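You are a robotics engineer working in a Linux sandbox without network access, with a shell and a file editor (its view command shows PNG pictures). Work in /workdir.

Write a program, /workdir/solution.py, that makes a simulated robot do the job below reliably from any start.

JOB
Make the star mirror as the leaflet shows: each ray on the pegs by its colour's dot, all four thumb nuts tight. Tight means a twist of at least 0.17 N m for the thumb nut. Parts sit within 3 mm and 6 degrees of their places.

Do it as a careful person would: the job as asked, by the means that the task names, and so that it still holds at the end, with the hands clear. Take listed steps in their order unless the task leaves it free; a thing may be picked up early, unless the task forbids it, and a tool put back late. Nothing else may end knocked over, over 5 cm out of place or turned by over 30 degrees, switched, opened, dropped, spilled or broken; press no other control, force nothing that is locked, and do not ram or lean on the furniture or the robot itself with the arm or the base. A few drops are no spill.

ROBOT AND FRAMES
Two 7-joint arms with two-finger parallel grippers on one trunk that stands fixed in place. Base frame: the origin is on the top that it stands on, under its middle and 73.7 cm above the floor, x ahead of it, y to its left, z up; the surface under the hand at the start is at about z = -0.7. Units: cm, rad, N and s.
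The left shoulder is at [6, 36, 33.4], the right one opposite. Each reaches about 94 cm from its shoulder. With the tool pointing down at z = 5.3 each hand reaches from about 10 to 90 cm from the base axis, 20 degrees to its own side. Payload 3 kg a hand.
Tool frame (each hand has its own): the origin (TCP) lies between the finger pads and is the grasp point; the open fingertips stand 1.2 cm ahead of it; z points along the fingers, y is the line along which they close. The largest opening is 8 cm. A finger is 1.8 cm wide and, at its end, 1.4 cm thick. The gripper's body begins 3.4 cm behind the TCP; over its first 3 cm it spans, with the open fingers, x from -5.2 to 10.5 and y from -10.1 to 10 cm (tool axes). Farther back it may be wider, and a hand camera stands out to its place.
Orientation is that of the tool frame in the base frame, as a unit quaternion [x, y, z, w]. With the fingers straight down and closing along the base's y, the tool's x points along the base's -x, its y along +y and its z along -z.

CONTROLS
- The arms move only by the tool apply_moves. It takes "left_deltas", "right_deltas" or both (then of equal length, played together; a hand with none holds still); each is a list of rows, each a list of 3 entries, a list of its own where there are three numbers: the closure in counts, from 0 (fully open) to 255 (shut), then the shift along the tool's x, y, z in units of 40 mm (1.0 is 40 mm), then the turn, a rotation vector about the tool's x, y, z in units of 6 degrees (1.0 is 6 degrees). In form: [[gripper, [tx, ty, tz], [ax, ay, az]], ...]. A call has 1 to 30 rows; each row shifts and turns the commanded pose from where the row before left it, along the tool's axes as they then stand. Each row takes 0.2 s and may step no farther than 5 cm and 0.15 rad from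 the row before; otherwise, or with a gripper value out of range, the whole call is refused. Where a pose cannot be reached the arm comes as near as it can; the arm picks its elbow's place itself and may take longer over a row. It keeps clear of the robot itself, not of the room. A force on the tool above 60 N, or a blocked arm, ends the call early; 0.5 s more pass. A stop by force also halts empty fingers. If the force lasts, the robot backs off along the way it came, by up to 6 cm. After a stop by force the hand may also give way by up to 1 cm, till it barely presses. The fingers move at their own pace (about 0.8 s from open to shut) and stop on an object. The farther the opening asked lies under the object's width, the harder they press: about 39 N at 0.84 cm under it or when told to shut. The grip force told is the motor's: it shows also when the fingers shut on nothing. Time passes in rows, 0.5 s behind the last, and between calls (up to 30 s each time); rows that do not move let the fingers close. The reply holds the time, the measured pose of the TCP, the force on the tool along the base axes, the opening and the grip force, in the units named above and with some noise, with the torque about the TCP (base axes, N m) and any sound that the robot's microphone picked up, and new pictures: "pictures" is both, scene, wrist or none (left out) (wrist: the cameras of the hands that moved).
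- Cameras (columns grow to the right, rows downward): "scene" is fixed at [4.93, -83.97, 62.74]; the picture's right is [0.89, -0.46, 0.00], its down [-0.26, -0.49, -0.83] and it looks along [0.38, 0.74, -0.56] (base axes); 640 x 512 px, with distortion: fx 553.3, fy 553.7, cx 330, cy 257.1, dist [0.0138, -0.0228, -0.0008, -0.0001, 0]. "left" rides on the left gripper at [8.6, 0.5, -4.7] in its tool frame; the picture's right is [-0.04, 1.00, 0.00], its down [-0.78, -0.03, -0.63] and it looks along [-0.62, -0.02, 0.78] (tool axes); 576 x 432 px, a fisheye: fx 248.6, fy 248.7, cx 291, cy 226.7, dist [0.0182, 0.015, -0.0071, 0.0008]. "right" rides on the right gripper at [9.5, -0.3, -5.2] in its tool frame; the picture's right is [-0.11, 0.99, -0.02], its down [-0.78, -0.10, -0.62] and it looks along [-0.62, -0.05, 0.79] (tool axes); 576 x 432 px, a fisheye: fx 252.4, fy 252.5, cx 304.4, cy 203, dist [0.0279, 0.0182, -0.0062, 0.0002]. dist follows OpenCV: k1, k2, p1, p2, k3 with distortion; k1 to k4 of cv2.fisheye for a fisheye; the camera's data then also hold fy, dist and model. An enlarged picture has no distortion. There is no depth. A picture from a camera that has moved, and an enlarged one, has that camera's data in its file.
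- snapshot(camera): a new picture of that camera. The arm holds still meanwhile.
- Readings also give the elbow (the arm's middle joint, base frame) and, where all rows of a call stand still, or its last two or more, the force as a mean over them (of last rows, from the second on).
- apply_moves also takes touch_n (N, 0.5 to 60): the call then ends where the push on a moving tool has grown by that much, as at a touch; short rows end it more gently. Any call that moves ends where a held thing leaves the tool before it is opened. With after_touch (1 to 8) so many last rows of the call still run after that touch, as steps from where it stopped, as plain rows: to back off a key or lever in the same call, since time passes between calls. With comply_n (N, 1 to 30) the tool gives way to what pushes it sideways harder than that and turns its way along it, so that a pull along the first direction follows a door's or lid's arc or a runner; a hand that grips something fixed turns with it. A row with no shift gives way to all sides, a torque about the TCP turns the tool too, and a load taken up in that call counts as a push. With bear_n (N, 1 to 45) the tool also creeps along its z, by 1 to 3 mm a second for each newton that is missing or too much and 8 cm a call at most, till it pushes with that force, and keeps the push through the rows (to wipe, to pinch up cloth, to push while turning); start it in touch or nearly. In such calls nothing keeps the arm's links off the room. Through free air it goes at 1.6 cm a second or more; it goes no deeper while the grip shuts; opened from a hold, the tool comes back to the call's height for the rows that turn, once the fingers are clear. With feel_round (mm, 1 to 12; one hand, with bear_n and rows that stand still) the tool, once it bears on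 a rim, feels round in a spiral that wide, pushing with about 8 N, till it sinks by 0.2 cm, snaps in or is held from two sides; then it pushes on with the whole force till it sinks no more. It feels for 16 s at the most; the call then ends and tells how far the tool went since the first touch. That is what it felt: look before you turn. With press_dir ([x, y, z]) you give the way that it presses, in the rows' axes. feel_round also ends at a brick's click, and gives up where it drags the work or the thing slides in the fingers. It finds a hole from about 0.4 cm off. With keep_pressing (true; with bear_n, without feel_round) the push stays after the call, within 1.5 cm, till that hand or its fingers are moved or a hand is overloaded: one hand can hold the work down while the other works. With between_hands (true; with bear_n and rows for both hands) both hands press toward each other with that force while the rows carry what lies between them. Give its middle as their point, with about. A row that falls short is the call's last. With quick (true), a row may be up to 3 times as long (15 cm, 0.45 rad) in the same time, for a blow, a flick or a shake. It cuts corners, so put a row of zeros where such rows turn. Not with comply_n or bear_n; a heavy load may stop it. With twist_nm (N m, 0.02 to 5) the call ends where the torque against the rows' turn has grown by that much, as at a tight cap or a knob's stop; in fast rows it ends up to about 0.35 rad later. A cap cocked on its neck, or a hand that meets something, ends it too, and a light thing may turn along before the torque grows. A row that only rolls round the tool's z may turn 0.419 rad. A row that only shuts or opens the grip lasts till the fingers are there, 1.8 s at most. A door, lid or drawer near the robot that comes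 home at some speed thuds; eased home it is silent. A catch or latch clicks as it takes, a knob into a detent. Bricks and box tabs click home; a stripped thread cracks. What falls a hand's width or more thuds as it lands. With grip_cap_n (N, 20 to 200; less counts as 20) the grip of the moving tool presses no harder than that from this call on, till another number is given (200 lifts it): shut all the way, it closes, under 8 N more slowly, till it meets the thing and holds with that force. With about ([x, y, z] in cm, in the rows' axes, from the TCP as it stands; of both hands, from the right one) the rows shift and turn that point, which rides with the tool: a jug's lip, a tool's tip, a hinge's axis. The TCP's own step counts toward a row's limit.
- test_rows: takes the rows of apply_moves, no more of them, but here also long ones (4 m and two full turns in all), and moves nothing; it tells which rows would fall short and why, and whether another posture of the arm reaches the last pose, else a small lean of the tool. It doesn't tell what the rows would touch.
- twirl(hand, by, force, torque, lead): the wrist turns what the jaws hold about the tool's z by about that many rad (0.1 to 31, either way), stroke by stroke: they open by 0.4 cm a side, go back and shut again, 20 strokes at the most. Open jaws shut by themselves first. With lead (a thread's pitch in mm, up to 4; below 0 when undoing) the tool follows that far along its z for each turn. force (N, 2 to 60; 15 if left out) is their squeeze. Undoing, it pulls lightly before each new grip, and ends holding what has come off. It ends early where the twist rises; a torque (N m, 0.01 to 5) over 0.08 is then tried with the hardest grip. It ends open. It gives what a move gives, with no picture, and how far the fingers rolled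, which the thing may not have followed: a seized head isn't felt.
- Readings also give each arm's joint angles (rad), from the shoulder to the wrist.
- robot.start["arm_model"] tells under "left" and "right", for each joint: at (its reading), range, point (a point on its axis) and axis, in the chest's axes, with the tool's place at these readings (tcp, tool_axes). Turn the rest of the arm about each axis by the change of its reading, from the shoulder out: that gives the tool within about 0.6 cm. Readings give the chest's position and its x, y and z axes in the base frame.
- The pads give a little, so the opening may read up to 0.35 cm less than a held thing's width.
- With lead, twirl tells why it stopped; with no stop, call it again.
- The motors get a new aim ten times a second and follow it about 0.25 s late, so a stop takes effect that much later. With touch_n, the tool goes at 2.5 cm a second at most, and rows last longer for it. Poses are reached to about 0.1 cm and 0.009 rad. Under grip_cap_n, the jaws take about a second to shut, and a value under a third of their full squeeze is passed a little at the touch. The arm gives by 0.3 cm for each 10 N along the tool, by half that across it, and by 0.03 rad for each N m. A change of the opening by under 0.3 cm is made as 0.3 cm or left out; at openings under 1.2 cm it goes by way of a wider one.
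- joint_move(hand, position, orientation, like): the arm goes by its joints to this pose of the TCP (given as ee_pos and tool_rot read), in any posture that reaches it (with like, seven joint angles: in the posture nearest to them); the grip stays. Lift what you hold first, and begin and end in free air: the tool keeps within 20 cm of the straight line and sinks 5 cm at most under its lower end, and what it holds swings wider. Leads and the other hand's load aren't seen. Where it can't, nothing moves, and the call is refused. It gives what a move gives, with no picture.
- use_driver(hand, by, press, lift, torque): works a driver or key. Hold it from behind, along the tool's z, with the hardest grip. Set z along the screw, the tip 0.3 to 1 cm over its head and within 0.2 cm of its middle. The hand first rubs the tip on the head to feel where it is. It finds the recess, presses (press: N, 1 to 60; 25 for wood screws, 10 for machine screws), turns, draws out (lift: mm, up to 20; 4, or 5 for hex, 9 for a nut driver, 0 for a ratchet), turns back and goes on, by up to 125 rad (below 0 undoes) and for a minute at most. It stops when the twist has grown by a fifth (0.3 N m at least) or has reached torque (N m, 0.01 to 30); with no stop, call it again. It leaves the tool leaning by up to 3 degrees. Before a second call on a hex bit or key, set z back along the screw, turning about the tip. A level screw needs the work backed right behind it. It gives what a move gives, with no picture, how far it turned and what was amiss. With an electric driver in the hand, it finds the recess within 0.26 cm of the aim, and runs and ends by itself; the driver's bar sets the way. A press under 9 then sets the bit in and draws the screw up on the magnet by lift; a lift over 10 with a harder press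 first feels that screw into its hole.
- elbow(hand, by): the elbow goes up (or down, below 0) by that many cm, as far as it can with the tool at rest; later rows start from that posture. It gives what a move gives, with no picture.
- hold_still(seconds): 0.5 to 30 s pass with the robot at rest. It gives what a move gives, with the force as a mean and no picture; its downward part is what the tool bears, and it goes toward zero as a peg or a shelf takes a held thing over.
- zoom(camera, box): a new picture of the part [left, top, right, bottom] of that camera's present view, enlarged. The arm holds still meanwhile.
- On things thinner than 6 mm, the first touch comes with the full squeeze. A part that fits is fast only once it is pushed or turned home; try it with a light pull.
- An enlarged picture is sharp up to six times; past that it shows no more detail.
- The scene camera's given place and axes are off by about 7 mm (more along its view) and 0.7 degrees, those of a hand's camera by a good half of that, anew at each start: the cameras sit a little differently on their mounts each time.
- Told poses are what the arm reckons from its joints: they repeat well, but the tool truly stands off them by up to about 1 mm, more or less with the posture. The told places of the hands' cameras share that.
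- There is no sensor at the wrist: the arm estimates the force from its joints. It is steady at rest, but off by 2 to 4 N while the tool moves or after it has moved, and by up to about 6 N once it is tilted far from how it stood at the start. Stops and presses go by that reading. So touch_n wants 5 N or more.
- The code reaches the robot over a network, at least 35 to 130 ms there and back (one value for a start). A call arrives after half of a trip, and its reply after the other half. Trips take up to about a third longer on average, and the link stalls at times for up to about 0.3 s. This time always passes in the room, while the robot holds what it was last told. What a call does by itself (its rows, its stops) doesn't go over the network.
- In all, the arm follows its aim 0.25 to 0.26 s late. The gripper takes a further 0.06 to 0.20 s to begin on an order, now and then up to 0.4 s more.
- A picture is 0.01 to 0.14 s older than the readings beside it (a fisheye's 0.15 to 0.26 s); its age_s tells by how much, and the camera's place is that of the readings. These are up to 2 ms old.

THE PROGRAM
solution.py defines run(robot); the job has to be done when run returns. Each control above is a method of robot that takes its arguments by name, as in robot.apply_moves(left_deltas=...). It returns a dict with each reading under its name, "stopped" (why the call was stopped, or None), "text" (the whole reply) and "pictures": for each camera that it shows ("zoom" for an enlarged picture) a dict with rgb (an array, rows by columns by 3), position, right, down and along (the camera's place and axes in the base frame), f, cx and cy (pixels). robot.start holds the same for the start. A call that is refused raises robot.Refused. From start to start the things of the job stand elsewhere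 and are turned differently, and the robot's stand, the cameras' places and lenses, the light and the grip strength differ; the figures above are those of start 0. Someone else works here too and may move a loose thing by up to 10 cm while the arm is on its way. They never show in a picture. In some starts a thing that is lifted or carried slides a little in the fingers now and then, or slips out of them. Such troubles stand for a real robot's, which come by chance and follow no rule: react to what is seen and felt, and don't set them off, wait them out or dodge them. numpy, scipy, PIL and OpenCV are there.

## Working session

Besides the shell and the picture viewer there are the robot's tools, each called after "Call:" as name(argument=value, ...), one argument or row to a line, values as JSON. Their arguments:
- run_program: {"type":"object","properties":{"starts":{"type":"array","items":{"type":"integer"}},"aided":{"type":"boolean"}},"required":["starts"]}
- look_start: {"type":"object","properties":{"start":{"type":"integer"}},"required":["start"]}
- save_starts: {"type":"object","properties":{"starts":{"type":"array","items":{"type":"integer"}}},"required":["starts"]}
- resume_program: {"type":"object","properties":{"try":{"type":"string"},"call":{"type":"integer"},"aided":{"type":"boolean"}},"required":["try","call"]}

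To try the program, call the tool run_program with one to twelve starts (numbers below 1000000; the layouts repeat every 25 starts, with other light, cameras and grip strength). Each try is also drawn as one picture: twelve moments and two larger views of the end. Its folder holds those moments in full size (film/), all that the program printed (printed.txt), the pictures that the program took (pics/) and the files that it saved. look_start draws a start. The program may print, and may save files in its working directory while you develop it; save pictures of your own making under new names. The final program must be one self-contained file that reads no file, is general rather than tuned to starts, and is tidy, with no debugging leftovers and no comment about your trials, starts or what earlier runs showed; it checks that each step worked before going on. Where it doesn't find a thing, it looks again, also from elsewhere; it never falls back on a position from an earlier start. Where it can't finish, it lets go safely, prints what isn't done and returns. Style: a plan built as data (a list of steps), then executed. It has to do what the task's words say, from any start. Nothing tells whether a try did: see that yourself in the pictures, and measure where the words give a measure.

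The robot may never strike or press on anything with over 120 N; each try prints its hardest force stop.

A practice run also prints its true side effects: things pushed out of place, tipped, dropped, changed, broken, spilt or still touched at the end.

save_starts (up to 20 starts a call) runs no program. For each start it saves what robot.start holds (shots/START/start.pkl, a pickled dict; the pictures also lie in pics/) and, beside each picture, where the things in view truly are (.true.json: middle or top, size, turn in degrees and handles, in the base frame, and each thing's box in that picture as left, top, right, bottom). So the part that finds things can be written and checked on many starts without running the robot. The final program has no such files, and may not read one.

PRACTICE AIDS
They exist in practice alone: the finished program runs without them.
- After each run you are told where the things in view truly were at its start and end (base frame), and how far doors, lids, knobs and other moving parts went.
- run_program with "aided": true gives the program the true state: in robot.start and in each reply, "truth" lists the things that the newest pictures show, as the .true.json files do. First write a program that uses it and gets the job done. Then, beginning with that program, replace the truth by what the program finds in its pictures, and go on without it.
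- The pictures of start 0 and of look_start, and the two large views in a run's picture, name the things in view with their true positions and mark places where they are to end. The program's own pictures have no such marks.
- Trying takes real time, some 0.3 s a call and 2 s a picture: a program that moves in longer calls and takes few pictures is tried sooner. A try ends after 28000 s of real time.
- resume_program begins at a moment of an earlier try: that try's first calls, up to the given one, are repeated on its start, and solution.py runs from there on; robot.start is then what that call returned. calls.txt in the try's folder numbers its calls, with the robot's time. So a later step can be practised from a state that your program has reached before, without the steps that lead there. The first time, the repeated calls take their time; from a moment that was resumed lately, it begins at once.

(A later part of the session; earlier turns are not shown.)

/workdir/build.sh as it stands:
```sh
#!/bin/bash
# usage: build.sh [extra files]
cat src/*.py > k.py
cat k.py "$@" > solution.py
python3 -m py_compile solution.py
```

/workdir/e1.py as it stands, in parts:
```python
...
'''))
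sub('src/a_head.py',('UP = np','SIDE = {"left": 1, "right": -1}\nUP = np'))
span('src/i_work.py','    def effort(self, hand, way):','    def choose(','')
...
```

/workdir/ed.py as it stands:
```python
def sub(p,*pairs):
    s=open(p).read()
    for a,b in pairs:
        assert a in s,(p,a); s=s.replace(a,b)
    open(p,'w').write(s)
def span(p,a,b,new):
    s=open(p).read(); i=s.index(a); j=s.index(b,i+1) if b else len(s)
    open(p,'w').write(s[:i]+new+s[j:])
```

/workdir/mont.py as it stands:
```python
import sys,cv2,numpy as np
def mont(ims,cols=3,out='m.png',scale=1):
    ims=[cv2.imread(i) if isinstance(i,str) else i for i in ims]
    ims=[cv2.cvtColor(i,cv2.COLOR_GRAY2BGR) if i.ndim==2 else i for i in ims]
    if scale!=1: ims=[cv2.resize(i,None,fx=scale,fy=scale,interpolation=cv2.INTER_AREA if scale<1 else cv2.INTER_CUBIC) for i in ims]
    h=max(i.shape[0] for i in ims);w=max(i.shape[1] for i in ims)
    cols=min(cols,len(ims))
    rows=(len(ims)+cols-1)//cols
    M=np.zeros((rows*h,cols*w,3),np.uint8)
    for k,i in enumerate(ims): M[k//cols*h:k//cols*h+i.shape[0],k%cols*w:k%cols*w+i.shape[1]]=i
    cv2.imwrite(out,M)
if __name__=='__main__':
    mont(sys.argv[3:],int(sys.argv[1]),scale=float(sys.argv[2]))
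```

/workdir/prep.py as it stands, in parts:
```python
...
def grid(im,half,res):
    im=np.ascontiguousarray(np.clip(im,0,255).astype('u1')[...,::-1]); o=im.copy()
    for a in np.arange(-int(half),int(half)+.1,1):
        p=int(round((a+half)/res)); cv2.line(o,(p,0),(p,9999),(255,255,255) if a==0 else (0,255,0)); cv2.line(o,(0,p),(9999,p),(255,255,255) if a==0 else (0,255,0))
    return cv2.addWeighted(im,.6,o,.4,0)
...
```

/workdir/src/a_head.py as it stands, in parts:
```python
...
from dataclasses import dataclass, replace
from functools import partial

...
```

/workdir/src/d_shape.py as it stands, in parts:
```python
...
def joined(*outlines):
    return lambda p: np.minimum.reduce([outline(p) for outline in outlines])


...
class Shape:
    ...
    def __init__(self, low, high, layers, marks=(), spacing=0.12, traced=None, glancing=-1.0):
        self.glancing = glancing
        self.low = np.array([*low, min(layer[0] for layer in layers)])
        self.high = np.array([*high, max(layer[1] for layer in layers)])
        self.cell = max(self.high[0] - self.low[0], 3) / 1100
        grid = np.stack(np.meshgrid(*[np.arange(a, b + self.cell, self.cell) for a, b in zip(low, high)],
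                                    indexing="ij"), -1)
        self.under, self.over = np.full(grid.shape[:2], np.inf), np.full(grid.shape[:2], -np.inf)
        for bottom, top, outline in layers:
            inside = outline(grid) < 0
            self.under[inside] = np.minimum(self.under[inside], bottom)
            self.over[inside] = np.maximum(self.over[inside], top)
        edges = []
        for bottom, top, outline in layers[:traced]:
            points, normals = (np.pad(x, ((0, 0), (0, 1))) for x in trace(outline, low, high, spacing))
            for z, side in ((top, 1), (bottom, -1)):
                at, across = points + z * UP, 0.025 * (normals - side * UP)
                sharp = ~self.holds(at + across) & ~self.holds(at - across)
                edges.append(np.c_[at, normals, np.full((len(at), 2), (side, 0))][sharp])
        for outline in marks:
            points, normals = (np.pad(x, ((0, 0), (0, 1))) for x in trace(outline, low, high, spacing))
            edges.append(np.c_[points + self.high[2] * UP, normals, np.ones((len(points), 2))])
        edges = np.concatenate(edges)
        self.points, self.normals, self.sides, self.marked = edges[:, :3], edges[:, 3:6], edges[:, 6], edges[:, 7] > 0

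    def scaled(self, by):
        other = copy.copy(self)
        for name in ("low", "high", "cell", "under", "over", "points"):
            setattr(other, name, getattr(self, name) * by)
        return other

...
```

Call:
run_program(
  starts=[300,301,302,303,304,305,306,307,308,309,310,311],
)

```text
start 300: the program ran to its end; ended at 1234 s after 1011 calls; force stops 0; side effects: none; picture: runs/046_start300/film.png
truly, at the start (base frame, cm): forked ray middle [28.1, 21.5, 1.1], turned 15.0 degrees; forked ray middle [31.0, -22.4, 1.1], turned -166.0 degrees; forked ray middle [45.6, -29.5, 1.1], turned 16.0 degrees; forked ray middle [44.6, -21.1, 1.1], turned -1.0 degrees; forked ray middle [28.0, 14.0, 1.1], turned 10.0 degrees; forked ray middle [41.9, 22.4, 1.1], turned 15.0 degrees; forked ray middle [42.8, 14.8, 1.1], turned 170.0 degrees; forked ray middle [31.9, -29.9, 1.1], turned -174.0 degrees; hanger strap middle [41.4, 31.8, 1.1], turned 68.0 degrees; round mirror middle [27.0, -41.5, 0.9], turned -39.0 degrees; clamp ring middle [46.4, -38.0, 1.2], turned -102.0 degrees; thumb nut middle [10.0, 25.3, -0.1], turned 132.0 degrees; thumb nut middle [24.6, 34.8, 0.8], turned -161.0 degrees; thumb nut middle [31.5, 30.2, 0.8], turned -47.0 degrees; thumb nut middle [28.6, 39.0, -0.1], turned 166.0 degrees; leaflet middle [64.8, -1.3, 13.5], turned -87.0 degrees
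truly, at the end (base frame, cm): forked ray middle [29.5, -7.2, 1.2], turned -156.0 degrees; forked ray middle [44.2, -6.5, 1.2], turned -20.0 degrees; forked ray middle [40.1, -11.0, 1.2], turned -65.0 degrees; forked ray middle [29.2, -1.2, 1.2], turned 161.0 degrees; forked ray middle [43.8, -0.4, 1.2], turned 25.0 degrees; forked ray middle [39.3, 3.6, 1.2], turned 71.0 degrees; forked ray middle [33.3, 3.2, 1.2], turned 115.0 degrees; forked ray middle [34.0, -11.3, 1.2], turned -110.0 degrees; hanger strap middle [45.0, -3.4, 1.2], turned -87.0 degrees; round mirror middle [36.7, -3.9, 1.7], turned -117.0 degrees; clamp ring middle [36.7, -3.8, 1.6], turned -87.0 degrees; thumb nut middle [40.8, -3.6, 2.5], turned -159.0 degrees; thumb nut middle [36.5, 0.2, 2.5], turned 17.0 degrees; thumb nut middle [37.0, -7.9, 2.5], turned -124.0 degrees; thumb nut middle [32.7, -4.0, 2.5], turned 47.0 degrees
Trouble: the thumb nut is not seen where it was expected
The star mirror is assembled and its four nuts are tight.

start 301: the program ran to its end; ended at 1199 s after 899 calls; force stops 0; side effects: none; picture: runs/046_start301/film.png
truly, at the start (base frame, cm): forked ray middle [31.8, 38.3, 1.4], turned 175.0 degrees; forked ray middle [30.7, 30.4, 1.4], turned -16.0 degrees; forked ray middle [43.2, -16.8, 1.4], turned 1.0 degrees; forked ray middle [29.6, -8.3, 1.4], turned 8.0 degrees; forked ray middle [44.6, -8.3, 1.4], turned 5.0 degrees; forked ray middle [45.9, 29.1, 1.4], turned 16.0 degrees; forked ray middle [45.9, 37.7, 1.4], turned 173.0 degrees; forked ray middle [29.7, -16.8, 1.4], turned -177.0 degrees; hanger strap middle [46.8, 48.3, 1.4], turned 73.0 degrees; round mirror middle [23.3, -23.6, 1.2], turned -174.0 degrees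; clamp ring middle [43.4, -26.4, 1.5], turned 81.0 degrees; thumb nut middle [29.2, 44.0, 1.1], turned 55.0 degrees; thumb nut middle [24.8, 56.4, 0.2], turned -1.0 degrees; thumb nut middle [32.8, 44.9, 1.1], turned -145.0 degrees; thumb nut middle [45.9, 55.4, 0.2], turned 134.0 degrees; leaflet middle [65.1, 10.0, 11.9], turned -92.0 degrees
truly, at the end (base frame, cm): forked ray middle [34.9, 18.8, 1.5], turned 108.0 degrees; forked ray middle [41.4, 18.4, 1.5], turned 64.0 degrees; forked ray middle [29.8, 8.1, 1.5], turned -162.0 degrees; forked ray middle [45.2, 7.2, 1.5], turned -26.0 degrees; forked ray middle [40.4, 3.0, 1.5], turned -71.0 degrees; forked ray middle [30.1, 14.5, 1.5], turned 154.0 degrees; forked ray middle [45.6, 13.6, 1.5], turned 18.0 degrees; forked ray middle [34.0, 3.3, 1.5], turned -116.0 degrees; hanger strap middle [46.4, 10.3, 1.5], turned -94.0 degrees; round mirror middle [37.5, 10.8, 2.1], turned -141.0 degrees; clamp ring middle [37.6, 10.9, 2.0], turned 86.0 degrees; thumb nut middle [37.9, 15.1, 2.9], turned 60.0 degrees; thumb nut middle [42.0, 10.5, 2.9], turned -18.0 degrees; thumb nut middle [37.4, 6.5, 2.9], turned 83.0 degrees; thumb nut middle [33.4, 11.1, 2.9], turned -119.0 degrees
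The star mirror is assembled and its four nuts are tight.

start 302: the program did not end by itself; ended at 71 s after 56 calls; force stops 0; side effects: none; picture: runs/046_start302/film.png
truly, at the start (base frame, cm): forked ray middle [30.7, 25.6, 1.2], turned 7.0 degrees; forked ray middle [40.9, -29.9, 1.2], turned 169.0 degrees; forked ray middle [27.0, -20.5, 1.2], turned -9.0 degrees; forked ray middle [45.3, 24.6, 1.2], turned -23.0 degrees; forked ray middle [41.5, -21.5, 1.2], turned 3.0 degrees; forked ray middle [29.6, 17.2, 1.2], turned -4.0 degrees; forked ray middle [26.8, -28.7, 1.2], turned -174.0 degrees; forked ray middle [44.0, 15.9, 1.2], turned -14.0 degrees; hanger strap middle [46.0, 33.6, 1.2], turned 101.0 degrees; round mirror middle [28.8, -43.7, 1.0], turned -169.0 degrees; clamp ring middle [40.7, -39.1, 1.3], turned -87.0 degrees; thumb nut middle [24.9, 32.4, 0.9], turned -162.0 degrees; thumb nut middle [29.0, 38.6, 0.9], turned -180.0 degrees; thumb nut middle [33.0, 34.0, 0.9], turned 108.0 degrees; thumb nut middle [41.8, 39.5, 0.9], turned -170.0 degrees; leaflet middle [63.4, -5.6, 13.2], turned -93.0 degrees
truly, at the end (base frame, cm): forked ray middle [30.7, 25.6, 1.2], turned 7.0 degrees; forked ray middle [40.9, -29.9, 1.2], turned 169.0 degrees; forked ray middle [27.0, -20.5, 1.2], turned -9.0 degrees; forked ray middle [45.3, 24.6, 1.2], turned -23.0 degrees; forked ray middle [41.5, -21.5, 1.2], turned 3.0 degrees; forked ray middle [29.6, 17.2, 1.2], turned -4.0 degrees; forked ray middle [26.8, -28.7, 1.2], turned -174.0 degrees; forked ray middle [44.0, 15.9, 1.2], turned -14.0 degrees; hanger strap middle [46.0, 33.6, 1.2], turned 101.0 degrees; round mirror middle [28.8, -43.7, 1.0], turned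 -169.0 degrees; clamp ring middle [40.7, -39.1, 1.3], turned -87.0 degrees; thumb nut middle [24.9, 32.4, 0.9], turned -162.0 degrees; thumb nut middle [29.0, 38.6, 0.9], turned -180.0 degrees; thumb nut middle [33.0, 34.0, 0.9], turned 108.0 degrees; thumb nut middle [41.8, 39.5, 0.9], turned -170.0 degrees

start 303: the program did not end by itself; ended at 34 s after 29 calls; force stops 0; side effects: none; picture: runs/046_start303/film.png
truly, at the start (base frame, cm): forked ray middle [30.5, 46.4, 1.6], turned 170.0 degrees; forked ray middle [44.0, -0.9, 1.6], turned -7.0 degrees; forked ray middle [29.2, -0.6, 1.6], turned -168.0 degrees; forked ray middle [43.1, -9.5, 1.6], turned 6.0 degrees; forked ray middle [30.6, 37.5, 1.6], turned 3.0 degrees; forked ray middle [45.0, 45.5, 1.6], turned -2.0 degrees; forked ray middle [44.8, 37.7, 1.6], turned -10.0 degrees; forked ray middle [28.6, -8.8, 1.6], turned 177.0 degrees; hanger strap middle [46.1, 55.5, 1.6], turned -102.0 degrees; round mirror middle [21.3, -20.7, 1.4], turned 67.0 degrees; clamp ring middle [43.6, -19.0, 1.7], turned 72.0 degrees; thumb nut middle [18.2, 53.0, 0.3], turned -128.0 degrees; thumb nut middle [23.8, 59.3, 1.2], turned -92.0 degrees; thumb nut middle [33.5, 55.7, 1.2], turned -61.0 degrees; thumb nut middle [45.2, 63.6, 0.3], turned 141.0 degrees; leaflet middle [63.3, 13.7, 12.2], turned -91.0 degrees
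truly, at the end (base frame, cm): forked ray middle [30.5, 46.4, 1.6], turned 170.0 degrees; forked ray middle [44.0, -0.9, 1.6], turned -7.0 degrees; forked ray middle [29.2, -0.6, 1.6], turned -168.0 degrees; forked ray middle [43.1, -9.5, 1.6], turned 6.0 degrees; forked ray middle [30.6, 37.5, 1.6], turned 3.0 degrees; forked ray middle [45.0, 45.5, 1.6], turned -2.0 degrees; forked ray middle [44.8, 37.7, 1.6], turned -10.0 degrees; forked ray middle [28.6, -8.8, 1.6], turned 177.0 degrees; hanger strap middle [46.1, 55.5, 1.6], turned -102.0 degrees; round mirror middle [21.3, -20.7, 1.4], turned 67.0 degrees; clamp ring middle [43.6, -19.0, 1.7], turned 72.0 degrees; thumb nut middle [18.2, 53.0, 0.3], turned -128.0 degrees; thumb nut middle [23.8, 59.3, 1.2], turned -92.0 degrees; thumb nut middle [33.5, 55.7, 1.2], turned -61.0 degrees; thumb nut middle [45.2, 63.6, 0.3], turned 141.0 degrees; eight-sided backboard middle [36.9, 18.5, 2.0], turned -92.0 degrees

start 304: the program ran to its end; ended at 1151 s after 942 calls; force stops 0; side effects: none; picture: runs/046_start304/film.png
truly, at the start (base frame, cm): forked ray middle [33.7, 22.7, 1.6], turned -5.0 degrees; forked ray middle [34.7, 30.9, 1.6], turned -14.0 degrees; forked ray middle [48.2, 21.1, 1.6], turned 5.0 degrees; forked ray middle [29.1, -13.9, 1.6], turned -24.0 degrees; forked ray middle [49.5, 29.5, 1.6], turned 159.0 degrees; forked ray middle [27.9, -22.1, 1.6], turned 168.0 degrees; forked ray middle [42.2, -23.9, 1.6], turned -1.0 degrees; forked ray middle [42.8, -15.9, 1.6], turned -8.0 degrees; hanger strap middle [51.1, 39.3, 1.6], turned -70.0 degrees; round mirror middle [27.6, -34.5, 1.5], turned -120.0 degrees; clamp ring middle [40.8, -34.0, 1.7],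 turned -107.0 degrees; thumb nut middle [31.2, 39.9, 1.3], turned 88.0 degrees; thumb nut middle [36.3, 41.4, 1.3], turned -161.0 degrees; thumb nut middle [38.7, 36.0, 1.3], turned -40.0 degrees; thumb nut middle [53.1, 46.9, 0.4], turned -80.0 degrees; leaflet middle [65.2, -4.1, 13.5], turned -98.0 degrees
truly, at the end (base frame, cm): forked ray middle [36.5, 11.5, 1.7], turned 104.0 degrees; forked ray middle [42.8, 10.5, 1.7], turned 58.0 degrees; forked ray middle [46.5, 5.5, 1.7], turned 13.0 degrees; forked ray middle [31.5, 7.8, 1.7], turned 148.0 degrees; forked ray middle [30.4, 1.5, 1.7], turned -167.0 degrees; forked ray middle [34.2, -3.5, 1.7], turned -122.0 degrees; forked ray middle [40.4, -4.5, 1.7], turned -77.0 degrees; forked ray middle [45.6, -0.8, 1.7], turned -32.0 degrees; hanger strap middle [47.0, 2.2, 1.7], turned -98.0 degrees; round mirror middle [38.5, 3.6, 2.3], turned 124.0 degrees; clamp ring middle [38.5, 3.5, 2.2], turned -99.0 degrees; thumb nut middle [39.1, 7.7, 3.1], turned -128.0 degrees; thumb nut middle [34.3, 4.1, 3.1], turned -94.0 degrees; thumb nut middle [37.8, -0.7, 3.1], turned -29.0 degrees; thumb nut middle [42.7, 2.9, 3.1], turned -73.0 degrees
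The star mirror is assembled and its four nuts are tight.

start 305: the program ran to its end; ended at 1276 s after 1056 calls; force stops 0; side effects: none; picture: runs/046_start305/film.png
truly, at the start (base frame, cm): forked ray middle [42.3, -14.5, 1.0], turned 1.0 degrees; forked ray middle [27.0, 21.8, 1.0], turned 179.0 degrees; forked ray middle [40.5, 30.4, 1.0], turned 178.0 degrees; forked ray middle [27.0, 29.4, 1.0], turned 172.0 degrees; forked ray middle [28.2, -23.4, 1.0], turned 3.0 degrees; forked ray middle [28.7, -14.9, 1.0], turned 2.0 degrees; forked ray middle [40.5, 22.1, 1.0], turned 6.0 degrees; forked ray middle [42.7, -22.3, 1.0], turned -176.0 degrees; hanger strap middle [39.8, 39.2, 1.0], turned -81.0 degrees; round mirror middle [28.5, -35.0, 0.8], turned -3.0 degrees; clamp ring middle [43.5, -31.4, 1.1], turned -61.0 degrees; thumb nut middle [19.9, 38.1, 0.7], turned -117.0 degrees; thumb nut middle [22.2, 43.4, 0.7], turned 148.0 degrees; thumb nut middle [27.7, 34.0, 0.7], turned 176.0 degrees; thumb nut middle [32.7, 48.6, -0.2], turned 150.0 degrees; leaflet middle [62.9, 7.1, 12.5], turned -89.0 degrees
truly, at the end (base frame, cm): forked ray middle [27.4, 0.1, 1.1], turned -157.0 degrees; forked ray middle [37.6, 10.8, 1.1], turned 69.0 degrees; forked ray middle [31.5, 10.7, 1.1], turned 114.0 degrees; forked ray middle [27.2, 6.2, 1.1], turned 158.0 degrees; forked ray middle [37.9, -4.0, 1.1], turned -67.0 degrees; forked ray middle [31.8, -4.1, 1.1], turned -112.0 degrees; forked ray middle [42.0, 6.6, 1.1], turned 24.0 degrees; forked ray middle [42.2, 0.4, 1.1], turned -21.0 degrees; hanger strap middle [43.1, 3.5, 1.1], turned -89.0 degrees; round mirror middle [34.7, 3.3, 1.6], turned -100.0 degrees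; clamp ring middle [34.6, 3.4, 1.5], turned 2.0 degrees; thumb nut middle [34.6, 7.5, 2.4], turned 117.0 degrees; thumb nut middle [30.5, 3.3, 2.4], turned -25.0 degrees; thumb nut middle [34.8, -0.8, 2.4], turned 105.0 degrees; thumb nut middle [38.8, 3.4, 2.4], turned -64.0 degrees
Trouble: stopped (left hand): the held thing left the tool; the commanded pose is now the measured one
Trouble: stopped in row 6 (left hand): the held thing left the tool; the commanded pose is now the measured one
Trouble: the mirror is not on its seat
Trouble: the mirror is not on its seat
Not done:
  check the mirror
  check the thumb nut at 0 degrees from the brown dot
  check the thumb nut at 180 degrees from the brown dot
  check the thumb nut at 90 degrees from the brown dot
  check the thumb nut at 270 degrees from the brown dot

start 306: the program ran to its end; ended at 1113 s after 905 calls; force stops 0; side effects: none; picture: runs/046_start306/film.png
truly, at the start (base frame, cm): forked ray middle [43.4, -6.8, 1.2], turned -21.0 degrees; forked ray middle [29.9, 31.7, 1.2], turned -13.0 degrees; forked ray middle [28.5, -6.1, 1.2], turned -11.0 degrees; forked ray middle [30.7, 40.4, 1.2], turned 161.0 degrees; forked ray middle [45.2, 30.8, 1.2], turned -176.0 degrees; forked ray middle [45.3, 40.0, 1.2], turned 6.0 degrees; forked ray middle [27.7, -15.1, 1.2], turned 12.0 degrees; forked ray middle [42.6, -15.2, 1.2], turned -5.0 degrees; hanger strap middle [46.0, 49.3, 1.2], turned -93.0 degrees; round mirror middle [20.6, -21.6, 1.0], turned 155.0 degrees; clamp ring middle [42.3, -25.2, 1.3], turned 88.0 degrees; thumb nut middle [16.8, 49.2, 0.0], turned 25.0 degrees; thumb nut middle [22.3, 57.8, 0.0], turned -86.0 degrees; thumb nut middle [34.1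, 48.8, 0.8], turned 84.0 degrees; thumb nut middle [38.9, 52.1, 0.8], turned 111.0 degrees; leaflet middle [65.4, 11.4, 13.4], turned -95.0 degrees
truly, at the end (base frame, cm): forked ray middle [34.0, 20.3, 1.3], turned 109.0 degrees; forked ray middle [33.0, 4.7, 1.3], turned -117.0 degrees; forked ray middle [39.4, 4.3, 1.3], turned -71.0 degrees; forked ray middle [40.5, 19.8, 1.3], turned 64.0 degrees; forked ray middle [44.7, 15.0, 1.3], turned 19.0 degrees; forked ray middle [29.2, 16.0, 1.3], turned 154.0 degrees; forked ray middle [28.8, 9.6, 1.3], turned -162.0 degrees; forked ray middle [44.2, 8.6, 1.3], turned -26.0 degrees; hanger strap middle [45.5, 11.6, 1.3], turned -94.0 degrees; round mirror middle [36.6, 12.2, 1.9], turned -162.0 degrees; clamp ring middle [36.7, 12.3, 1.7], turned 86.0 degrees; thumb nut middle [41.0, 12.0, 2.7], turned -159.0 degrees; thumb nut middle [32.4, 12.6, 2.7], turned -13.0 degrees; thumb nut middle [36.4, 8.0, 2.7], turned 25.0 degrees; thumb nut middle [37.0, 16.6, 2.7], turned -39.0 degrees
The star mirror is assembled and its four nuts are tight.

start 307: the program ran to its end; ended at 1151 s after 906 calls; force stops 0; side effects: none; picture: runs/046_start307/film.png
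truly, at the start (base frame, cm): forked ray middle [29.5, -0.8, 1.0], turned 180.0 degrees; forked ray middle [21.6, 43.3, 1.0], turned 10.0 degrees; forked ray middle [43.5, 1.8, 1.0], turned -160.0 degrees; forked ray middle [44.6, -6.2, 1.0], turned -158.0 degrees; forked ray middle [37.4, 37.2, 1.0], turned -166.0 degrees; forked ray middle [36.2, 45.6, 1.0], turned -169.0 degrees; forked ray middle [30.6, -8.5, 1.0], turned 10.0 degrees; forked ray middle [23.3, 34.9, 1.0], turned -153.0 degrees; hanger strap middle [34.5, 54.4, 1.0], turned 114.0 degrees; round mirror middle [26.9, -19.3, 0.8], turned -141.0 degrees; clamp ring middle [46.8, -15.4, 1.1], turned 97.0 degrees; thumb nut middle [14.4, 49.0, 0.7], turned -154.0 degrees; thumb nut middle [17.8, 60.2, -0.1], turned 175.0 degrees; thumb nut middle [24.4, 54.7, 0.7], turned -136.0 degrees; thumb nut middle [31.0, 58.7, 0.7], turned 18.0 degrees; leaflet middle [60.3, 23.2, 12.7], turned -80.0 degrees
truly, at the end (base frame, cm): forked ray middle [37.2, 11.5, 1.1], turned -60.0 degrees; forked ray middle [31.2, 10.6, 1.1], turned -104.0 degrees; forked ray middle [26.3, 14.2, 1.1], turned -149.0 degrees; forked ray middle [40.9, 16.4, 1.1], turned -14.0 degrees; forked ray middle [39.9, 22.5, 1.1], turned 30.0 degrees; forked ray middle [25.3, 20.2, 1.1], turned 167.0 degrees; forked ray middle [28.9, 25.2, 1.1], turned 121.0 degrees; forked ray middle [35.0, 26.1, 1.1], turned 76.0 degrees; hanger strap middle [41.4, 19.6, 1.1], turned -82.0 degrees; round mirror middle [33.1, 18.3, 1.7], turned -108.0 degrees; clamp ring middle [33.1, 18.3, 1.6], turned 99.0 degrees; thumb nut middle [32.5, 22.4, 2.5], turned 147.0 degrees; thumb nut middle [37.2, 18.9, 2.4], turned -78.0 degrees; thumb nut middle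 [33.8, 14.2, 2.4], turned -155.0 degrees; thumb nut middle [29.1, 17.7, 2.4], turned 161.0 degrees
Trouble: the thumb nut is not seen where it was expected
The star mirror is assembled and its four nuts are tight.

start 308: the program ran to its end; ended at 1303 s after 1010 calls; force stops 0; side effects: none; picture: runs/046_start308/film.png
truly, at the start (base frame, cm): forked ray middle [24.8, 41.8, 1.2], turned 177.0 degrees; forked ray middle [23.7, 49.6, 1.2], turned 178.0 degrees; forked ray middle [39.0, 42.6, 1.2], turned 168.0 degrees; forked ray middle [27.4, -5.1, 1.2], turned -1.0 degrees; forked ray middle [39.0, 50.8, 1.2], turned -3.0 degrees; forked ray middle [41.8, -4.1, 1.2], turned 175.0 degrees; forked ray middle [27.2, 3.3, 1.2], turned 179.0 degrees; forked ray middle [41.3, 4.0, 1.2], turned -178.0 degrees; hanger strap middle [38.7, 60.4, 1.2], turned -119.0 degrees; round mirror middle [18.0, -14.9, 0.7], turned -85.0 degrees; clamp ring middle [42.9, -13.4, 1.3], turned -94.0 degrees; thumb nut middle [17.3, 55.3, 0.8], turned -121.0 degrees; thumb nut middle [16.7, 62.2, 0.8], turned 150.0 degrees; thumb nut middle [27.0, 55.8, 0.8], turned -71.0 degrees; thumb nut middle [30.7, 65.3, 0.8], turned -156.0 degrees; leaflet middle [60.6, 32.2, 12.5], turned -88.0 degrees
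truly, at the end (base frame, cm): forked ray middle [40.4, 26.3, 1.3], turned 24.0 degrees; forked ray middle [35.7, 30.6, 1.2], turned 69.0 degrees; forked ray middle [25.1, 19.5, 1.3], turned -159.0 degrees; forked ray middle [29.8, 15.0, 1.3], turned -111.0 degrees; forked ray middle [29.4, 30.4, 1.2], turned 113.0 degrees; forked ray middle [25.0, 25.9, 1.3], turned 157.0 degrees; forked ray middle [36.2, 15.3, 1.3], turned -67.0 degrees; forked ray middle [40.6, 19.9, 1.3], turned -21.0 degrees; hanger strap middle [41.6, 23.1, 1.3], turned -87.0 degrees; round mirror middle [32.7, 22.8, 1.8], turned -132.0 degrees; clamp ring middle [32.8, 22.9, 1.7], turned -89.0 degrees; thumb nut middle [33.0, 18.6, 2.7], turned -150.0 degrees; thumb nut middle [32.7, 27.2, 2.6], turned -99.0 degrees; thumb nut middle [28.5, 22.7, 2.7], turned 104.0 degrees; thumb nut middle [37.1, 23.0, 2.7], turned -30.0 degrees
The star mirror is assembled and its four nuts are tight.

start 309: the program ran to its end; ended at 1282 s after 1025 calls; force stops 0; side effects: none; picture: runs/046_start309/film.png
truly, at the start (base frame, cm): forked ray middle [46.2, 24.6, 1.6], turned 168.0 degrees; forked ray middle [27.9, -17.2, 1.6], turned 162.0 degrees; forked ray middle [31.4, 18.9, 1.6], turned 173.0 degrees; forked ray middle [41.4, -18.9, 1.6], turned -176.0 degrees; forked ray middle [41.2, -26.2, 1.6], turned -3.0 degrees; forked ray middle [32.2, 26.6, 1.6], turned 176.0 degrees; forked ray middle [45.9, 16.9, 1.6], turned 10.0 degrees; forked ray middle [27.5, -25.5, 1.6], turned 12.0 degrees; hanger strap middle [47.4, 34.4, 1.6], turned 89.0 degrees; round mirror middle [25.0, -43.9, 0.6], turned -163.0 degrees; clamp ring middle [40.0, -36.1, 1.7], turned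 -99.0 degrees; thumb nut middle [32.2, 35.8, 1.3], turned -37.0 degrees; thumb nut middle [36.2, 45.2, 0.5], turned -109.0 degrees; thumb nut middle [35.4, 32.8, 1.3], turned -98.0 degrees; thumb nut middle [41.8, 38.6, 1.3], turned 90.0 degrees; leaflet middle [64.7, -3.1, 13.2], turned -96.0 degrees
truly, at the end (base frame, cm): forked ray middle [34.6, 7.4, 1.7], turned 104.0 degrees; forked ray middle [32.7, -7.0, 1.7], turned -120.0 degrees; forked ray middle [29.0, -2.1, 1.7], turned -166.0 degrees; forked ray middle [43.5, -4.1, 1.7], turned -31.0 degrees; forked ray middle [38.6, -7.8, 1.7], turned -76.0 degrees; forked ray middle [40.6, 6.7, 1.7], turned 59.0 degrees; forked ray middle [44.3, 1.9, 1.7], turned 14.0 degrees; forked ray middle [29.8, 3.8, 1.7], turned 150.0 degrees; hanger strap middle [44.8, -1.2, 1.7], turned -97.0 degrees; round mirror middle [36.7, -0.1, 2.3], turned 110.0 degrees; clamp ring middle [36.7, -0.1, 2.1], turned -98.0 degrees; thumb nut middle [32.6, 0.4, 3.0], turned -85.0 degrees; thumb nut middle [40.7, -0.7, 3.0], turned -92.0 degrees; thumb nut middle [37.2, 3.9, 3.0], turned 99.0 degrees; thumb nut middle [36.1, -4.2, 3.0], turned -42.0 degrees
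The star mirror is assembled and its four nuts are tight.

start 310: the program did not end by itself; ended at 114 s after 89 calls; force stops 0; side effects: none; picture: runs/046_start310/film.png
truly, at the start (base frame, cm): forked ray middle [28.3, -3.4, 1.2], turned -176.0 degrees; forked ray middle [37.8, 43.7, 1.2], turned 10.0 degrees; forked ray middle [27.1, 5.3, 1.2], turned -178.0 degrees; forked ray middle [42.3, 6.2, 1.2], turned -168.0 degrees; forked ray middle [23.8, 41.6, 1.2], turned 15.0 degrees; forked ray middle [37.4, 51.7, 1.2], turned 12.0 degrees; forked ray middle [23.0, 49.9, 1.2], turned -173.0 degrees; forked ray middle [42.6, -2.1, 1.2], turned 13.0 degrees; hanger strap middle [37.2, 60.9, 1.2], turned -105.0 degrees; round mirror middle [20.9, -18.5, 0.8], turned 36.0 degrees; clamp ring middle [44.1, -11.1, 1.3], turned -83.0 degrees; thumb nut middle [17.7, 58.3, 0.8], turned -176.0 degrees; thumb nut middle [14.9, 60.7, 0.8], turned -8.0 degrees; thumb nut middle [23.6, 58.9, 0.8], turned -1.0 degrees; thumb nut middle [31.6, 67.1, 0.1], turned 104.0 degrees; leaflet middle [59.3, 27.0, 12.9], turned -84.0 degrees
truly, at the end (base frame, cm): forked ray middle [28.3, -3.4, 1.2], turned -176.0 degrees; forked ray middle [37.8, 43.7, 1.2], turned 10.0 degrees; forked ray middle [27.1, 5.3, 1.2], turned -178.0 degrees; forked ray middle [42.3, 6.2, 1.2], turned -168.0 degrees; forked ray middle [23.8, 41.6, 1.2], turned 15.0 degrees; forked ray middle [37.4, 51.7, 1.2], turned 12.0 degrees; forked ray middle [23.0, 49.9, 1.2], turned -173.0 degrees; forked ray middle [42.6, -2.1, 1.2], turned 13.0 degrees; hanger strap middle [37.2, 60.9, 1.2], turned -105.0 degrees; round mirror middle [20.9, -18.5, 0.8], turned 36.0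 degrees; clamp ring middle [44.1, -11.1, 1.3], turned -83.0 degrees; thumb nut middle [17.7, 58.3, 0.8], turned -176.0 degrees; thumb nut middle [14.9, 60.7, 0.8], turned -8.0 degrees; thumb nut middle [23.6, 58.9, 0.8], turned -1.0 degrees; thumb nut middle [31.6, 67.1, 0.1], turned 104.0 degrees

start 311: the program ran to its end; ended at 1241 s after 956 calls; force stops 0; side effects: none; picture: runs/046_start311/film.png
truly, at the start (base frame, cm): forked ray middle [38.0, 41.9, 1.1], turned 161.0 degrees; forked ray middle [49.6, 30.3, 1.1], turned -10.0 degrees; forked ray middle [27.3, -2.9, 1.1], turned 178.0 degrees; forked ray middle [35.6, 34.2, 1.1], turned -9.0 degrees; forked ray middle [39.1, -14.6, 1.1], turned 160.0 degrees; forked ray middle [51.2, 38.4, 1.1], turned 161.0 degrees; forked ray middle [41.1, -5.5, 1.1], turned -20.0 degrees; forked ray middle [25.3, -11.1, 1.1], turned 3.0 degrees; hanger strap middle [54.7, 48.3, 1.1], turned -125.0 degrees; round mirror middle [16.8, -25.5, 0.7], turned 173.0 degrees; clamp ring middle [36.8, -23.3, 1.2], turned 71.0 degrees; thumb nut middle [31.2, 47.6, 0.7], turned -125.0 degrees; thumb nut middle [35.3, 61.3, -0.1], turned -20.0 degrees; thumb nut middle [44.3, 45.0, 0.7], turned 13.0 degrees; thumb nut middle [45.4, 54.2, 0.7], turned 100.0 degrees; leaflet middle [65.3, 1.3, 13.4], turned -104.0 degrees
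truly, at the end (base frame, cm): forked ray middle [46.6, 15.1, 1.2], turned 7.0 degrees; forked ray middle [31.8, 19.0, 1.2], turned 142.0 degrees; forked ray middle [39.5, 5.8, 1.2], turned -83.0 degrees; forked ray middle [43.5, 20.5, 1.2], turned 52.0 degrees; forked ray middle [37.3, 22.2, 1.2], turned 97.0 degrees; forked ray middle [33.4, 7.4, 1.2], turned -128.0 degrees; forked ray middle [30.3, 12.9, 1.2], turned -173.0 degrees; forked ray middle [45.0, 9.0, 1.2], turned -39.0 degrees; hanger strap middle [46.8, 11.8, 1.2], turned -105.0 degrees; round mirror middle [38.4, 14.0, 1.7], turned 67.0 degrees; clamp ring middle [38.4, 14.0, 1.6], turned 75.0 degrees; thumb nut middle [34.3, 15.0, 2.5], turned 40.0 degrees; thumb nut middle [42.5, 12.9, 2.5], turned 54.0 degrees; thumb nut middle [37.3, 9.8, 2.5], turned -20.0 degrees; thumb nut middle [39.5, 18.1, 2.6], turned -10.0 degrees
The star mirror is assembled and its four nuts are tight.
```

```bash
cd /workdir; for s in 302 303 310; do echo == $s; ls runs/046_start$s; cat runs/046_start$s/printed.txt; tail -4 runs/046_start$s/calls.txt | cut -c1-200; ls -la --time-style=full-iso runs/046_start$s/pics | tail -3; done; free -m; nproc; dmesg 2>/dev/null | tail -20
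```

```text
== 302
calls.txt
film
film.png
pics
printed.txt
solution.py
53 63.4 s apply_moves
54 66.3 s apply_moves
55 67.8 s apply_moves
56 70.6 s joint_move
-rw-r--r-- 1 agent agent 354606 1970-01-01 00:00:00.000000000 +0000 056_zoom.png
-rw-r--r-- 1 agent agent    194 1970-01-01 00:00:00.000000000 +0000 059_zoom.json
-rw-r--r-- 1 agent agent 353549 1970-01-01 00:00:00.000000000 +0000 059_zoom.png
== 303
calls.txt
film
film.png
pics
printed.txt
solution.py
26 31.7 s joint_move
27 32.5 s apply_moves
28 32.6 s zoom
29 34.2 s apply_moves
-rw-r--r-- 1 agent agent 346862 1970-01-01 00:00:00.000000000 +0000 030_zoom.png
-rw-r--r-- 1 agent agent    196 1970-01-01 00:00:00.000000000 +0000 033_zoom.json
-rw-r--r-- 1 agent agent 354656 1970-01-01 00:00:00.000000000 +0000 033_zoom.png
== 310
calls.txt
film
film.png
pics
printed.txt
solution.py
86 113.2 s zoom
87 113.4 s zoom
88 113.7 s zoom
89 113.9 s zoom
-rw-r--r-- 1 agent agent 332456 1970-01-01 00:00:00.000000000 +0000 106_zoom.png
-rw-r--r-- 1 agent agent    196 1970-01-01 00:00:00.000000000 +0000 107_zoom.json
-rw-r--r-- 1 agent agent 329956 1970-01-01 00:00:00.000000000 +0000 107_zoom.png
               total        used        free      shared  buff/cache   available
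Mem:            3983         353        3571          13         303        3629
Swap:              0           0           0
2
```

```bash
cd /workdir && ls runs/046_start305/pics | tail -14; tail -22 runs/046_start305/calls.txt | cut -c1-160
```

```text
967_zoom.json
967_zoom.png
974_left.json
974_left.png
977_zoom.json
977_zoom.png
983_left.json
983_left.png
984_zoom.json
984_zoom.png
989_left.json
989_left.png
992_zoom.json
992_zoom.png
1024 1260.0 s apply_moves
1025 1260.0 s snapshot
1026 1260.2 s zoom
1027 1263.9 s joint_move
1028 1265.0 s apply_moves
1029 1267.3 s joint_move
1030 1268.5 s joint_move
1031 1269.3 s apply_moves
1032 1269.3 s snapshot
1033 1269.4 s zoom
1034 1269.6 s zoom
1035 1269.8 s zoom
1036 1269.9 s zoom
1037 1270.1 s zoom
1038 1270.3 s zoom
1039 1270.5 s zoom
1040 1270.7 s zoom
1041 1270.8 s zoom
1042 1271.0 s zoom
1043 1271.1 s zoom
1044 1273.0 s joint_move
1045 1275.9 s joint_move
```

```bash
cd /workdir && ls runs/046_start305/pics | sort -n | grep png | tail -26 | tr '\n' ' '
```

```text
858_zoom.png 949_left.png 950_zoom.png 958_zoom.png 961_zoom.png 967_zoom.png 974_left.png 977_zoom.png 983_left.png 984_zoom.png 989_left.png 992_zoom.png 1099_left.png 1100_zoom.png 1107_left.png 1108_zoom.png 1109_zoom.png 1110_zoom.png 1111_zoom.png 1112_zoom.png 1113_zoom.png 1114_zoom.png 1115_zoom.png 1116_zoom.png 1117_zoom.png 1118_zoom.png 
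```

```bash
cd /workdir && P=runs/046_start305/pics; python mont.py 4 0.6 $P/1107_left.png $P/1116_zoom.png $P/1117_zoom.png $P/1118_zoom.png; ls $P | wc -l; grep -n "zoom\|snapshot" runs/046_start305/calls.txt | tail -45 | tr '\n' ';'
```

```text
414
626:626 728.9 s snapshot;627:627 729.0 s zoom;632:632 738.9 s snapshot;635:635 741.0 s zoom;731:731 873.1 s snapshot;732:732 873.2 s zoom;737:737 883.2 s zoom;740:740 885.5 s zoom;750:750 898.3 s zoom;753:753 900.9 s zoom;754:754 901.1 s zoom;759:759 910.1 s zoom;762:762 912.3 s zoom;768:768 919.0 s zoom;773:773 926.3 s snapshot;776:776 928.3 s zoom;782:782 936.2 s snapshot;783:783 936.3 s zoom;788:788 946.4 s snapshot;791:791 948.4 s zoom;880:880 1074.1 s snapshot;881:881 1074.2 s zoom;888:888 1087.5 s zoom;891:891 1089.5 s zoom;897:897 1096.2 s zoom;902:902 1102.9 s snapshot;905:905 1104.9 s zoom;911:911 1113.8 s snapshot;912:912 1113.9 s zoom;917:917 1122.2 s snapshot;920:920 1124.2 s zoom;1025:1025 1260.0 s snapshot;1026:1026 1260.2 s zoom;1032:1032 1269.3 s snapshot;1033:1033 1269.4 s zoom;1034:1034 1269.6 s zoom;1035:1035 1269.8 s zoom;1036:1036 1269.9 s zoom;1037:1037 1270.1 s zoom;1038:1038 1270.3 s zoom;1039:1039 1270.5 s zoom;1040:1040 1270.7 s zoom;1041:1041 1270.8 s zoom;1042:1042 1271.0 s zoom;1043:1043 1271.1 s zoom;
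```

View /workdir/m.png

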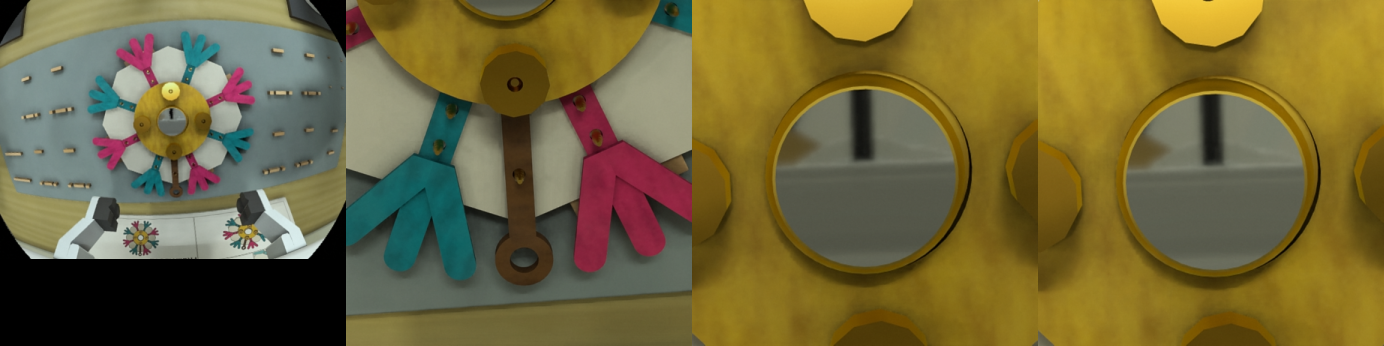

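```bash
cd /workdir && cat > t51.py <<'E'
import sys,re,numpy as np,collections
np.set_printoptions(precision=2,suppress=True,linewidth=200)
R=collections.defaultdict(list)
for d in sys.argv[1:]:
    try: L=open(d+'/log.txt').read().split('\n')
    except: continue
    nt=0; act=''; sc=0
    for l in L:
        m=re.match(r'(check|fit|tighten) +(.*?)( at .*)? @',l)
        if m:
            act=m[1]; kind=m[2].split()[-1]
            nt+=act=='tighten'
        m=re.search(r'locate.*-> S([\d.]+)',l)
        if m: sc=float(m[1])
        m=re.match(r' *offsets \[(.*)\]',l)
        if m: R[act,kind,nt>0].append([*map(float,m[1].split()),sc])
for k,v in sorted(R.items()):
    v=np.array(v); print(k,len(v),'med',np.median(v,0),'p98',np.percentile(v,98,0)[:3],'max',v.max(0)[:3],'min z,score',v.min(0)[2:])
E
python t51.py runs/03[3-9]* runs/04[0-5]*; grep -h -A3 "^check.*mirror" runs/045*/log.txt runs/039*/log.txt | grep "locate\|offsets" | cut -c1-170 | tail -24
```

```text
('check', 'mirror', False) 22 med [0.05 0.   0.01 0.95] p98 [0.14 0.   0.03] max [0.15 0.   0.03] min z,score [-0.04  0.94]
('check', 'mirror', True) 22 med [0.08 0.   0.1  0.97] p98 [0.15 0.   0.13] max [0.15 0.   0.13] min z,score [0.06 0.96]
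('check', 'nut', True) 88 med [0.01 0.14 0.01 0.84] p98 [0.03 0.32 0.06] max [0.04 0.32 0.1 ] min z,score [-0.08  0.75]
('check', 'ray', False) 176 med [ 0.05  0.03 -0.03  0.87] p98 [0.1  0.17 0.03] max [0.11 0.41 0.04] min z,score [-0.14  0.81]
('check', 'ray', True) 176 med [ 0.05  0.04 -0.05  0.86] p98 [0.09 0.2  0.  ] max [0.12 0.36 0.04] min z,score [-0.15  0.79]
('check', 'strap', False) 45 med [ 0.05  0.02 -0.02  0.88] p98 [0.09 0.29 0.28] max [0.09 0.3  0.29] min z,score [-0.11  0.84]
('check', 'strap', True) 22 med [ 0.05  0.02 -0.01  0.9 ] p98 [0.11 0.08 0.1 ] max [0.11 0.09 0.1 ] min z,score [-0.19  0.88]
('fit', 'mirror', False) 107 med [0.05 0.02 0.   0.88] p98 [0.28 0.09 0.03] max [0.28 0.18 0.04] min z,score [-0.08  0.81]
('fit', 'nut', False) 22 med [0.02 0.01 0.48 0.84] p98 [0.05 0.06 0.6 ] max [0.05 0.09 0.6 ] min z,score [0.38 0.8 ]
('fit', 'nut', True) 66 med [0.02 0.01 0.48 0.82] p98 [0.04 0.05 0.6 ] max [0.04 0.14 0.61] min z,score [0.36 0.72]
('fit', 'ray', False) 199 med [ 0.04  0.02 -0.02  0.85] p98 [0.08 0.19 0.03] max [0.09 0.21 0.04] min z,score [-0.08  0.78]
('fit', 'ring', False) 22 med [ 0.06  0.01 -0.01  0.82] p98 [0.08 0.06 0.02] max [0.08 0.08 0.03] min z,score [-0.02  0.78]
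('fit', 'strap', False) 22 med [ 0.04  0.02 -0.03  0.88] p98 [0.08 0.05 0.02] max [0.09 0.05 0.02] min z,score [-0.08  0.86]
('tighten', 'nut', True) 88 med [0.02 0.15 0.01 0.83] p98 [0.05 0.32 0.05] max [0.06 0.33 0.06] min z,score [-0.04  0.7 ]
  locate #390 mirror <37.59 3.51 1.15 y-107.7 t0.0> -> S0.95<37.59 3.50 1.12 y-107.7 t0.2> d [ 0.01 -0.   -0.03  0.16  0.04  0.  ] 0.1s
  offsets [ 0.02  0.   -0.04]
  locate #920 mirror <37.62 3.52 1.14 y-108.8 t0.0> -> S0.97<37.51 3.60 1.27 y-108.8 t0.4> d [-0.04 -0.13  0.13 -0.06 -0.36 -0.  ] 0.1s
  offsets [0.15 0.   0.09]
  locate #407 mirror <34.68 -11.53 1.00 y-68.0 t0.0> -> S0.96<34.69 -11.53 0.97 y-68.0 t0.2> d [ 0.    0.01 -0.03  0.21 -0.03  0.  ] 0.1s
  offsets [ 0.03  0.   -0.03]
  locate #1011 mirror <34.62 -11.49 0.95 y-69.3 t0.0> -> S0.97<34.68 -11.44 1.08 y-69.3 t0.3> d [-0.02  0.07  0.13  0.26  0.13 -0.  ] 0.1s
  offsets [0.1 0.  0.1]
  locate #403 mirror <37.25 -4.64 1.67 y-75.5 t0.0> -> S0.96<37.26 -4.62 1.66 y-75.5 t0.1> d [-0.01  0.01 -0.01  0.09  0.02 -0.  ] 0.1s
  offsets [0.06 0.   0.01]
  locate #1035 mirror <37.26 -4.70 1.68 y-77.7 t0.0> -> S0.98<37.23 -4.66 1.79 y-77.7 t0.3> d [-0.05 -0.02  0.11 -0.04  0.25 -0.  ] 0.1s
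  offsets [0.08 0.   0.12]
  locate #394 mirror <35.57 11.53 1.49 y-135.5 t0.0> -> S0.96<35.56 11.55 1.47 y-135.5 t0.2> d [-0.01 -0.02 -0.02  0.13  0.08  0.  ] 0.1s
  offsets [ 0.04  0.   -0.01]
  locate #1037 mirror <35.53 11.55 1.48 y-137.0 t0.0> -> S0.97<35.43 11.58 1.60 y-137.0 t0.1> d [ 0.05 -0.09  0.12  0.03  0.13 -0.  ] 0.1s
  offsets [0.07 0.   0.11]
  locate #425 mirror <37.62 3.63 1.17 y-107.1 t0.0> -> S0.95<37.62 3.63 1.15 y-107.1 t0.0> d [ 0.01 -0.   -0.02 -0.01 -0.02  0.  ] 0.1s
  offsets [ 0.04  0.   -0.02]
  locate #1034 mirror <37.66 3.56 1.17 y-108.7 t0.0> -> S0.96<37.66 3.58 1.28 y-108.7 t0.5> d [-0.02 -0.01  0.11 -0.07 -0.47 -0.  ] 0.1s
  offsets [0.04 0.   0.09]
  locate #401 mirror <36.96 -7.32 1.29 y-76.3 t0.0> -> S0.95<36.98 -7.32 1.29 y-76.3 t0.3> d [-0.    0.02 -0.    0.28  0.13 -0.  ] 0.1s
  offsets [0.06 0.   0.  ]
  locate #931 mirror <36.97 -7.31 1.29 y-77.5 t0.0> -> S0.98<36.92 -7.34 1.38 y-77.5 t0.4> d [ 0.02 -0.05  0.1   0.14  0.36 -0.  ] 0.1s
  offsets [0.12 0.   0.1 ]
```

```bash
cd /workdir && python - <<'E'
from ed import *
sub('src/a_head.py',("from functools import partial","from functools import partial, reduce"))
sub('src/d_shape.py',
("np.minimum.reduce([outline(p) for outline in outlines])","reduce(np.minimum, (outline(p) for outline in outlines))"),
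("""        self.under, self.over = np.full(grid.shape[:2], np.inf), np.full(grid.shape[:2], -np.inf)
        for bottom, top, outline in layers:
            inside = outline(grid) < 0
""","""        self.under, self.over = (np.full(grid.shape[:2], z, np.float32) for z in (np.inf, -np.inf))
        for bottom, top, outline in layers:
            inside = np.concatenate([outline(strip) < 0 for strip in np.array_split(grid, 20)])
"""),
("getattr(self, name) * by)","getattr(self, name) * float(by))"))
E
grep -n "make_plan" -A16 src/j_plan.py | head -20; ./build.sh; time python t50.py
```

```text
16:def make_plan(colours):
17-    """The leaflet's steps: every other ray, the rays between them, strap, mirror, ring and nuts."""
18-    loose = [Seat(colours[k] + " ray", flat(polar(RAY_SEAT, RAY_ANGLES[k]), RAY_ANGLES[k]))
19-             for k in (0, 2, 4, 6, 1, 3, 5, 7)]
20-    loose += [Seat("hanger strap", flat((STRAP_PEG, 0, 0))), Seat("mirror", flat((0, 0, 0), np.pi / 4), 4, 0.0)]
21-    over_mirror = MIRROR_HEIGHT + 0.12
22-    ring = Seat("clamp ring", flat((0, 0, PLY)), 4, over_mirror)
23-    nuts = [Seat("thumb nut", flat(polar(STUD_CIRCLE, STUD_ANGLES[k], PLY + RING_HEIGHT)), 12, over_mirror, 0.6)
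24-            for k in (0, 2, 1, 3)]
25-    plan = [Step("fit", seat, loose[:k]) for k, seat in enumerate(loose)]
26-    plan += [Step("check", seat, loose) for seat in loose]
27-    plan += [Step("fit", ring, loose)]
28-    plan += [Step(action, seat) for seat in nuts for action in ("fit", "tighten")]
29-    return plan + [Step("check", seat, attempts=2) for seat in loose + nuts]
30-
31-
32-def attempt(action, attempts, recover=None):
--
68:        execute(make_plan(colours), Fitter(body, bench))
69-    try:
0 12 ['16004', '12472']
import 89 ['461024', '92196']
body 92 ['463452', '95084']
bench 197 ['600700', '202528']
rescale 245 ['649336', '251168']
fitter 245 ['649336', '251176']
spot 249 ['788604', '255424']
real	0m1.639s
user	0m1.694s
sys	0m0.112s
```

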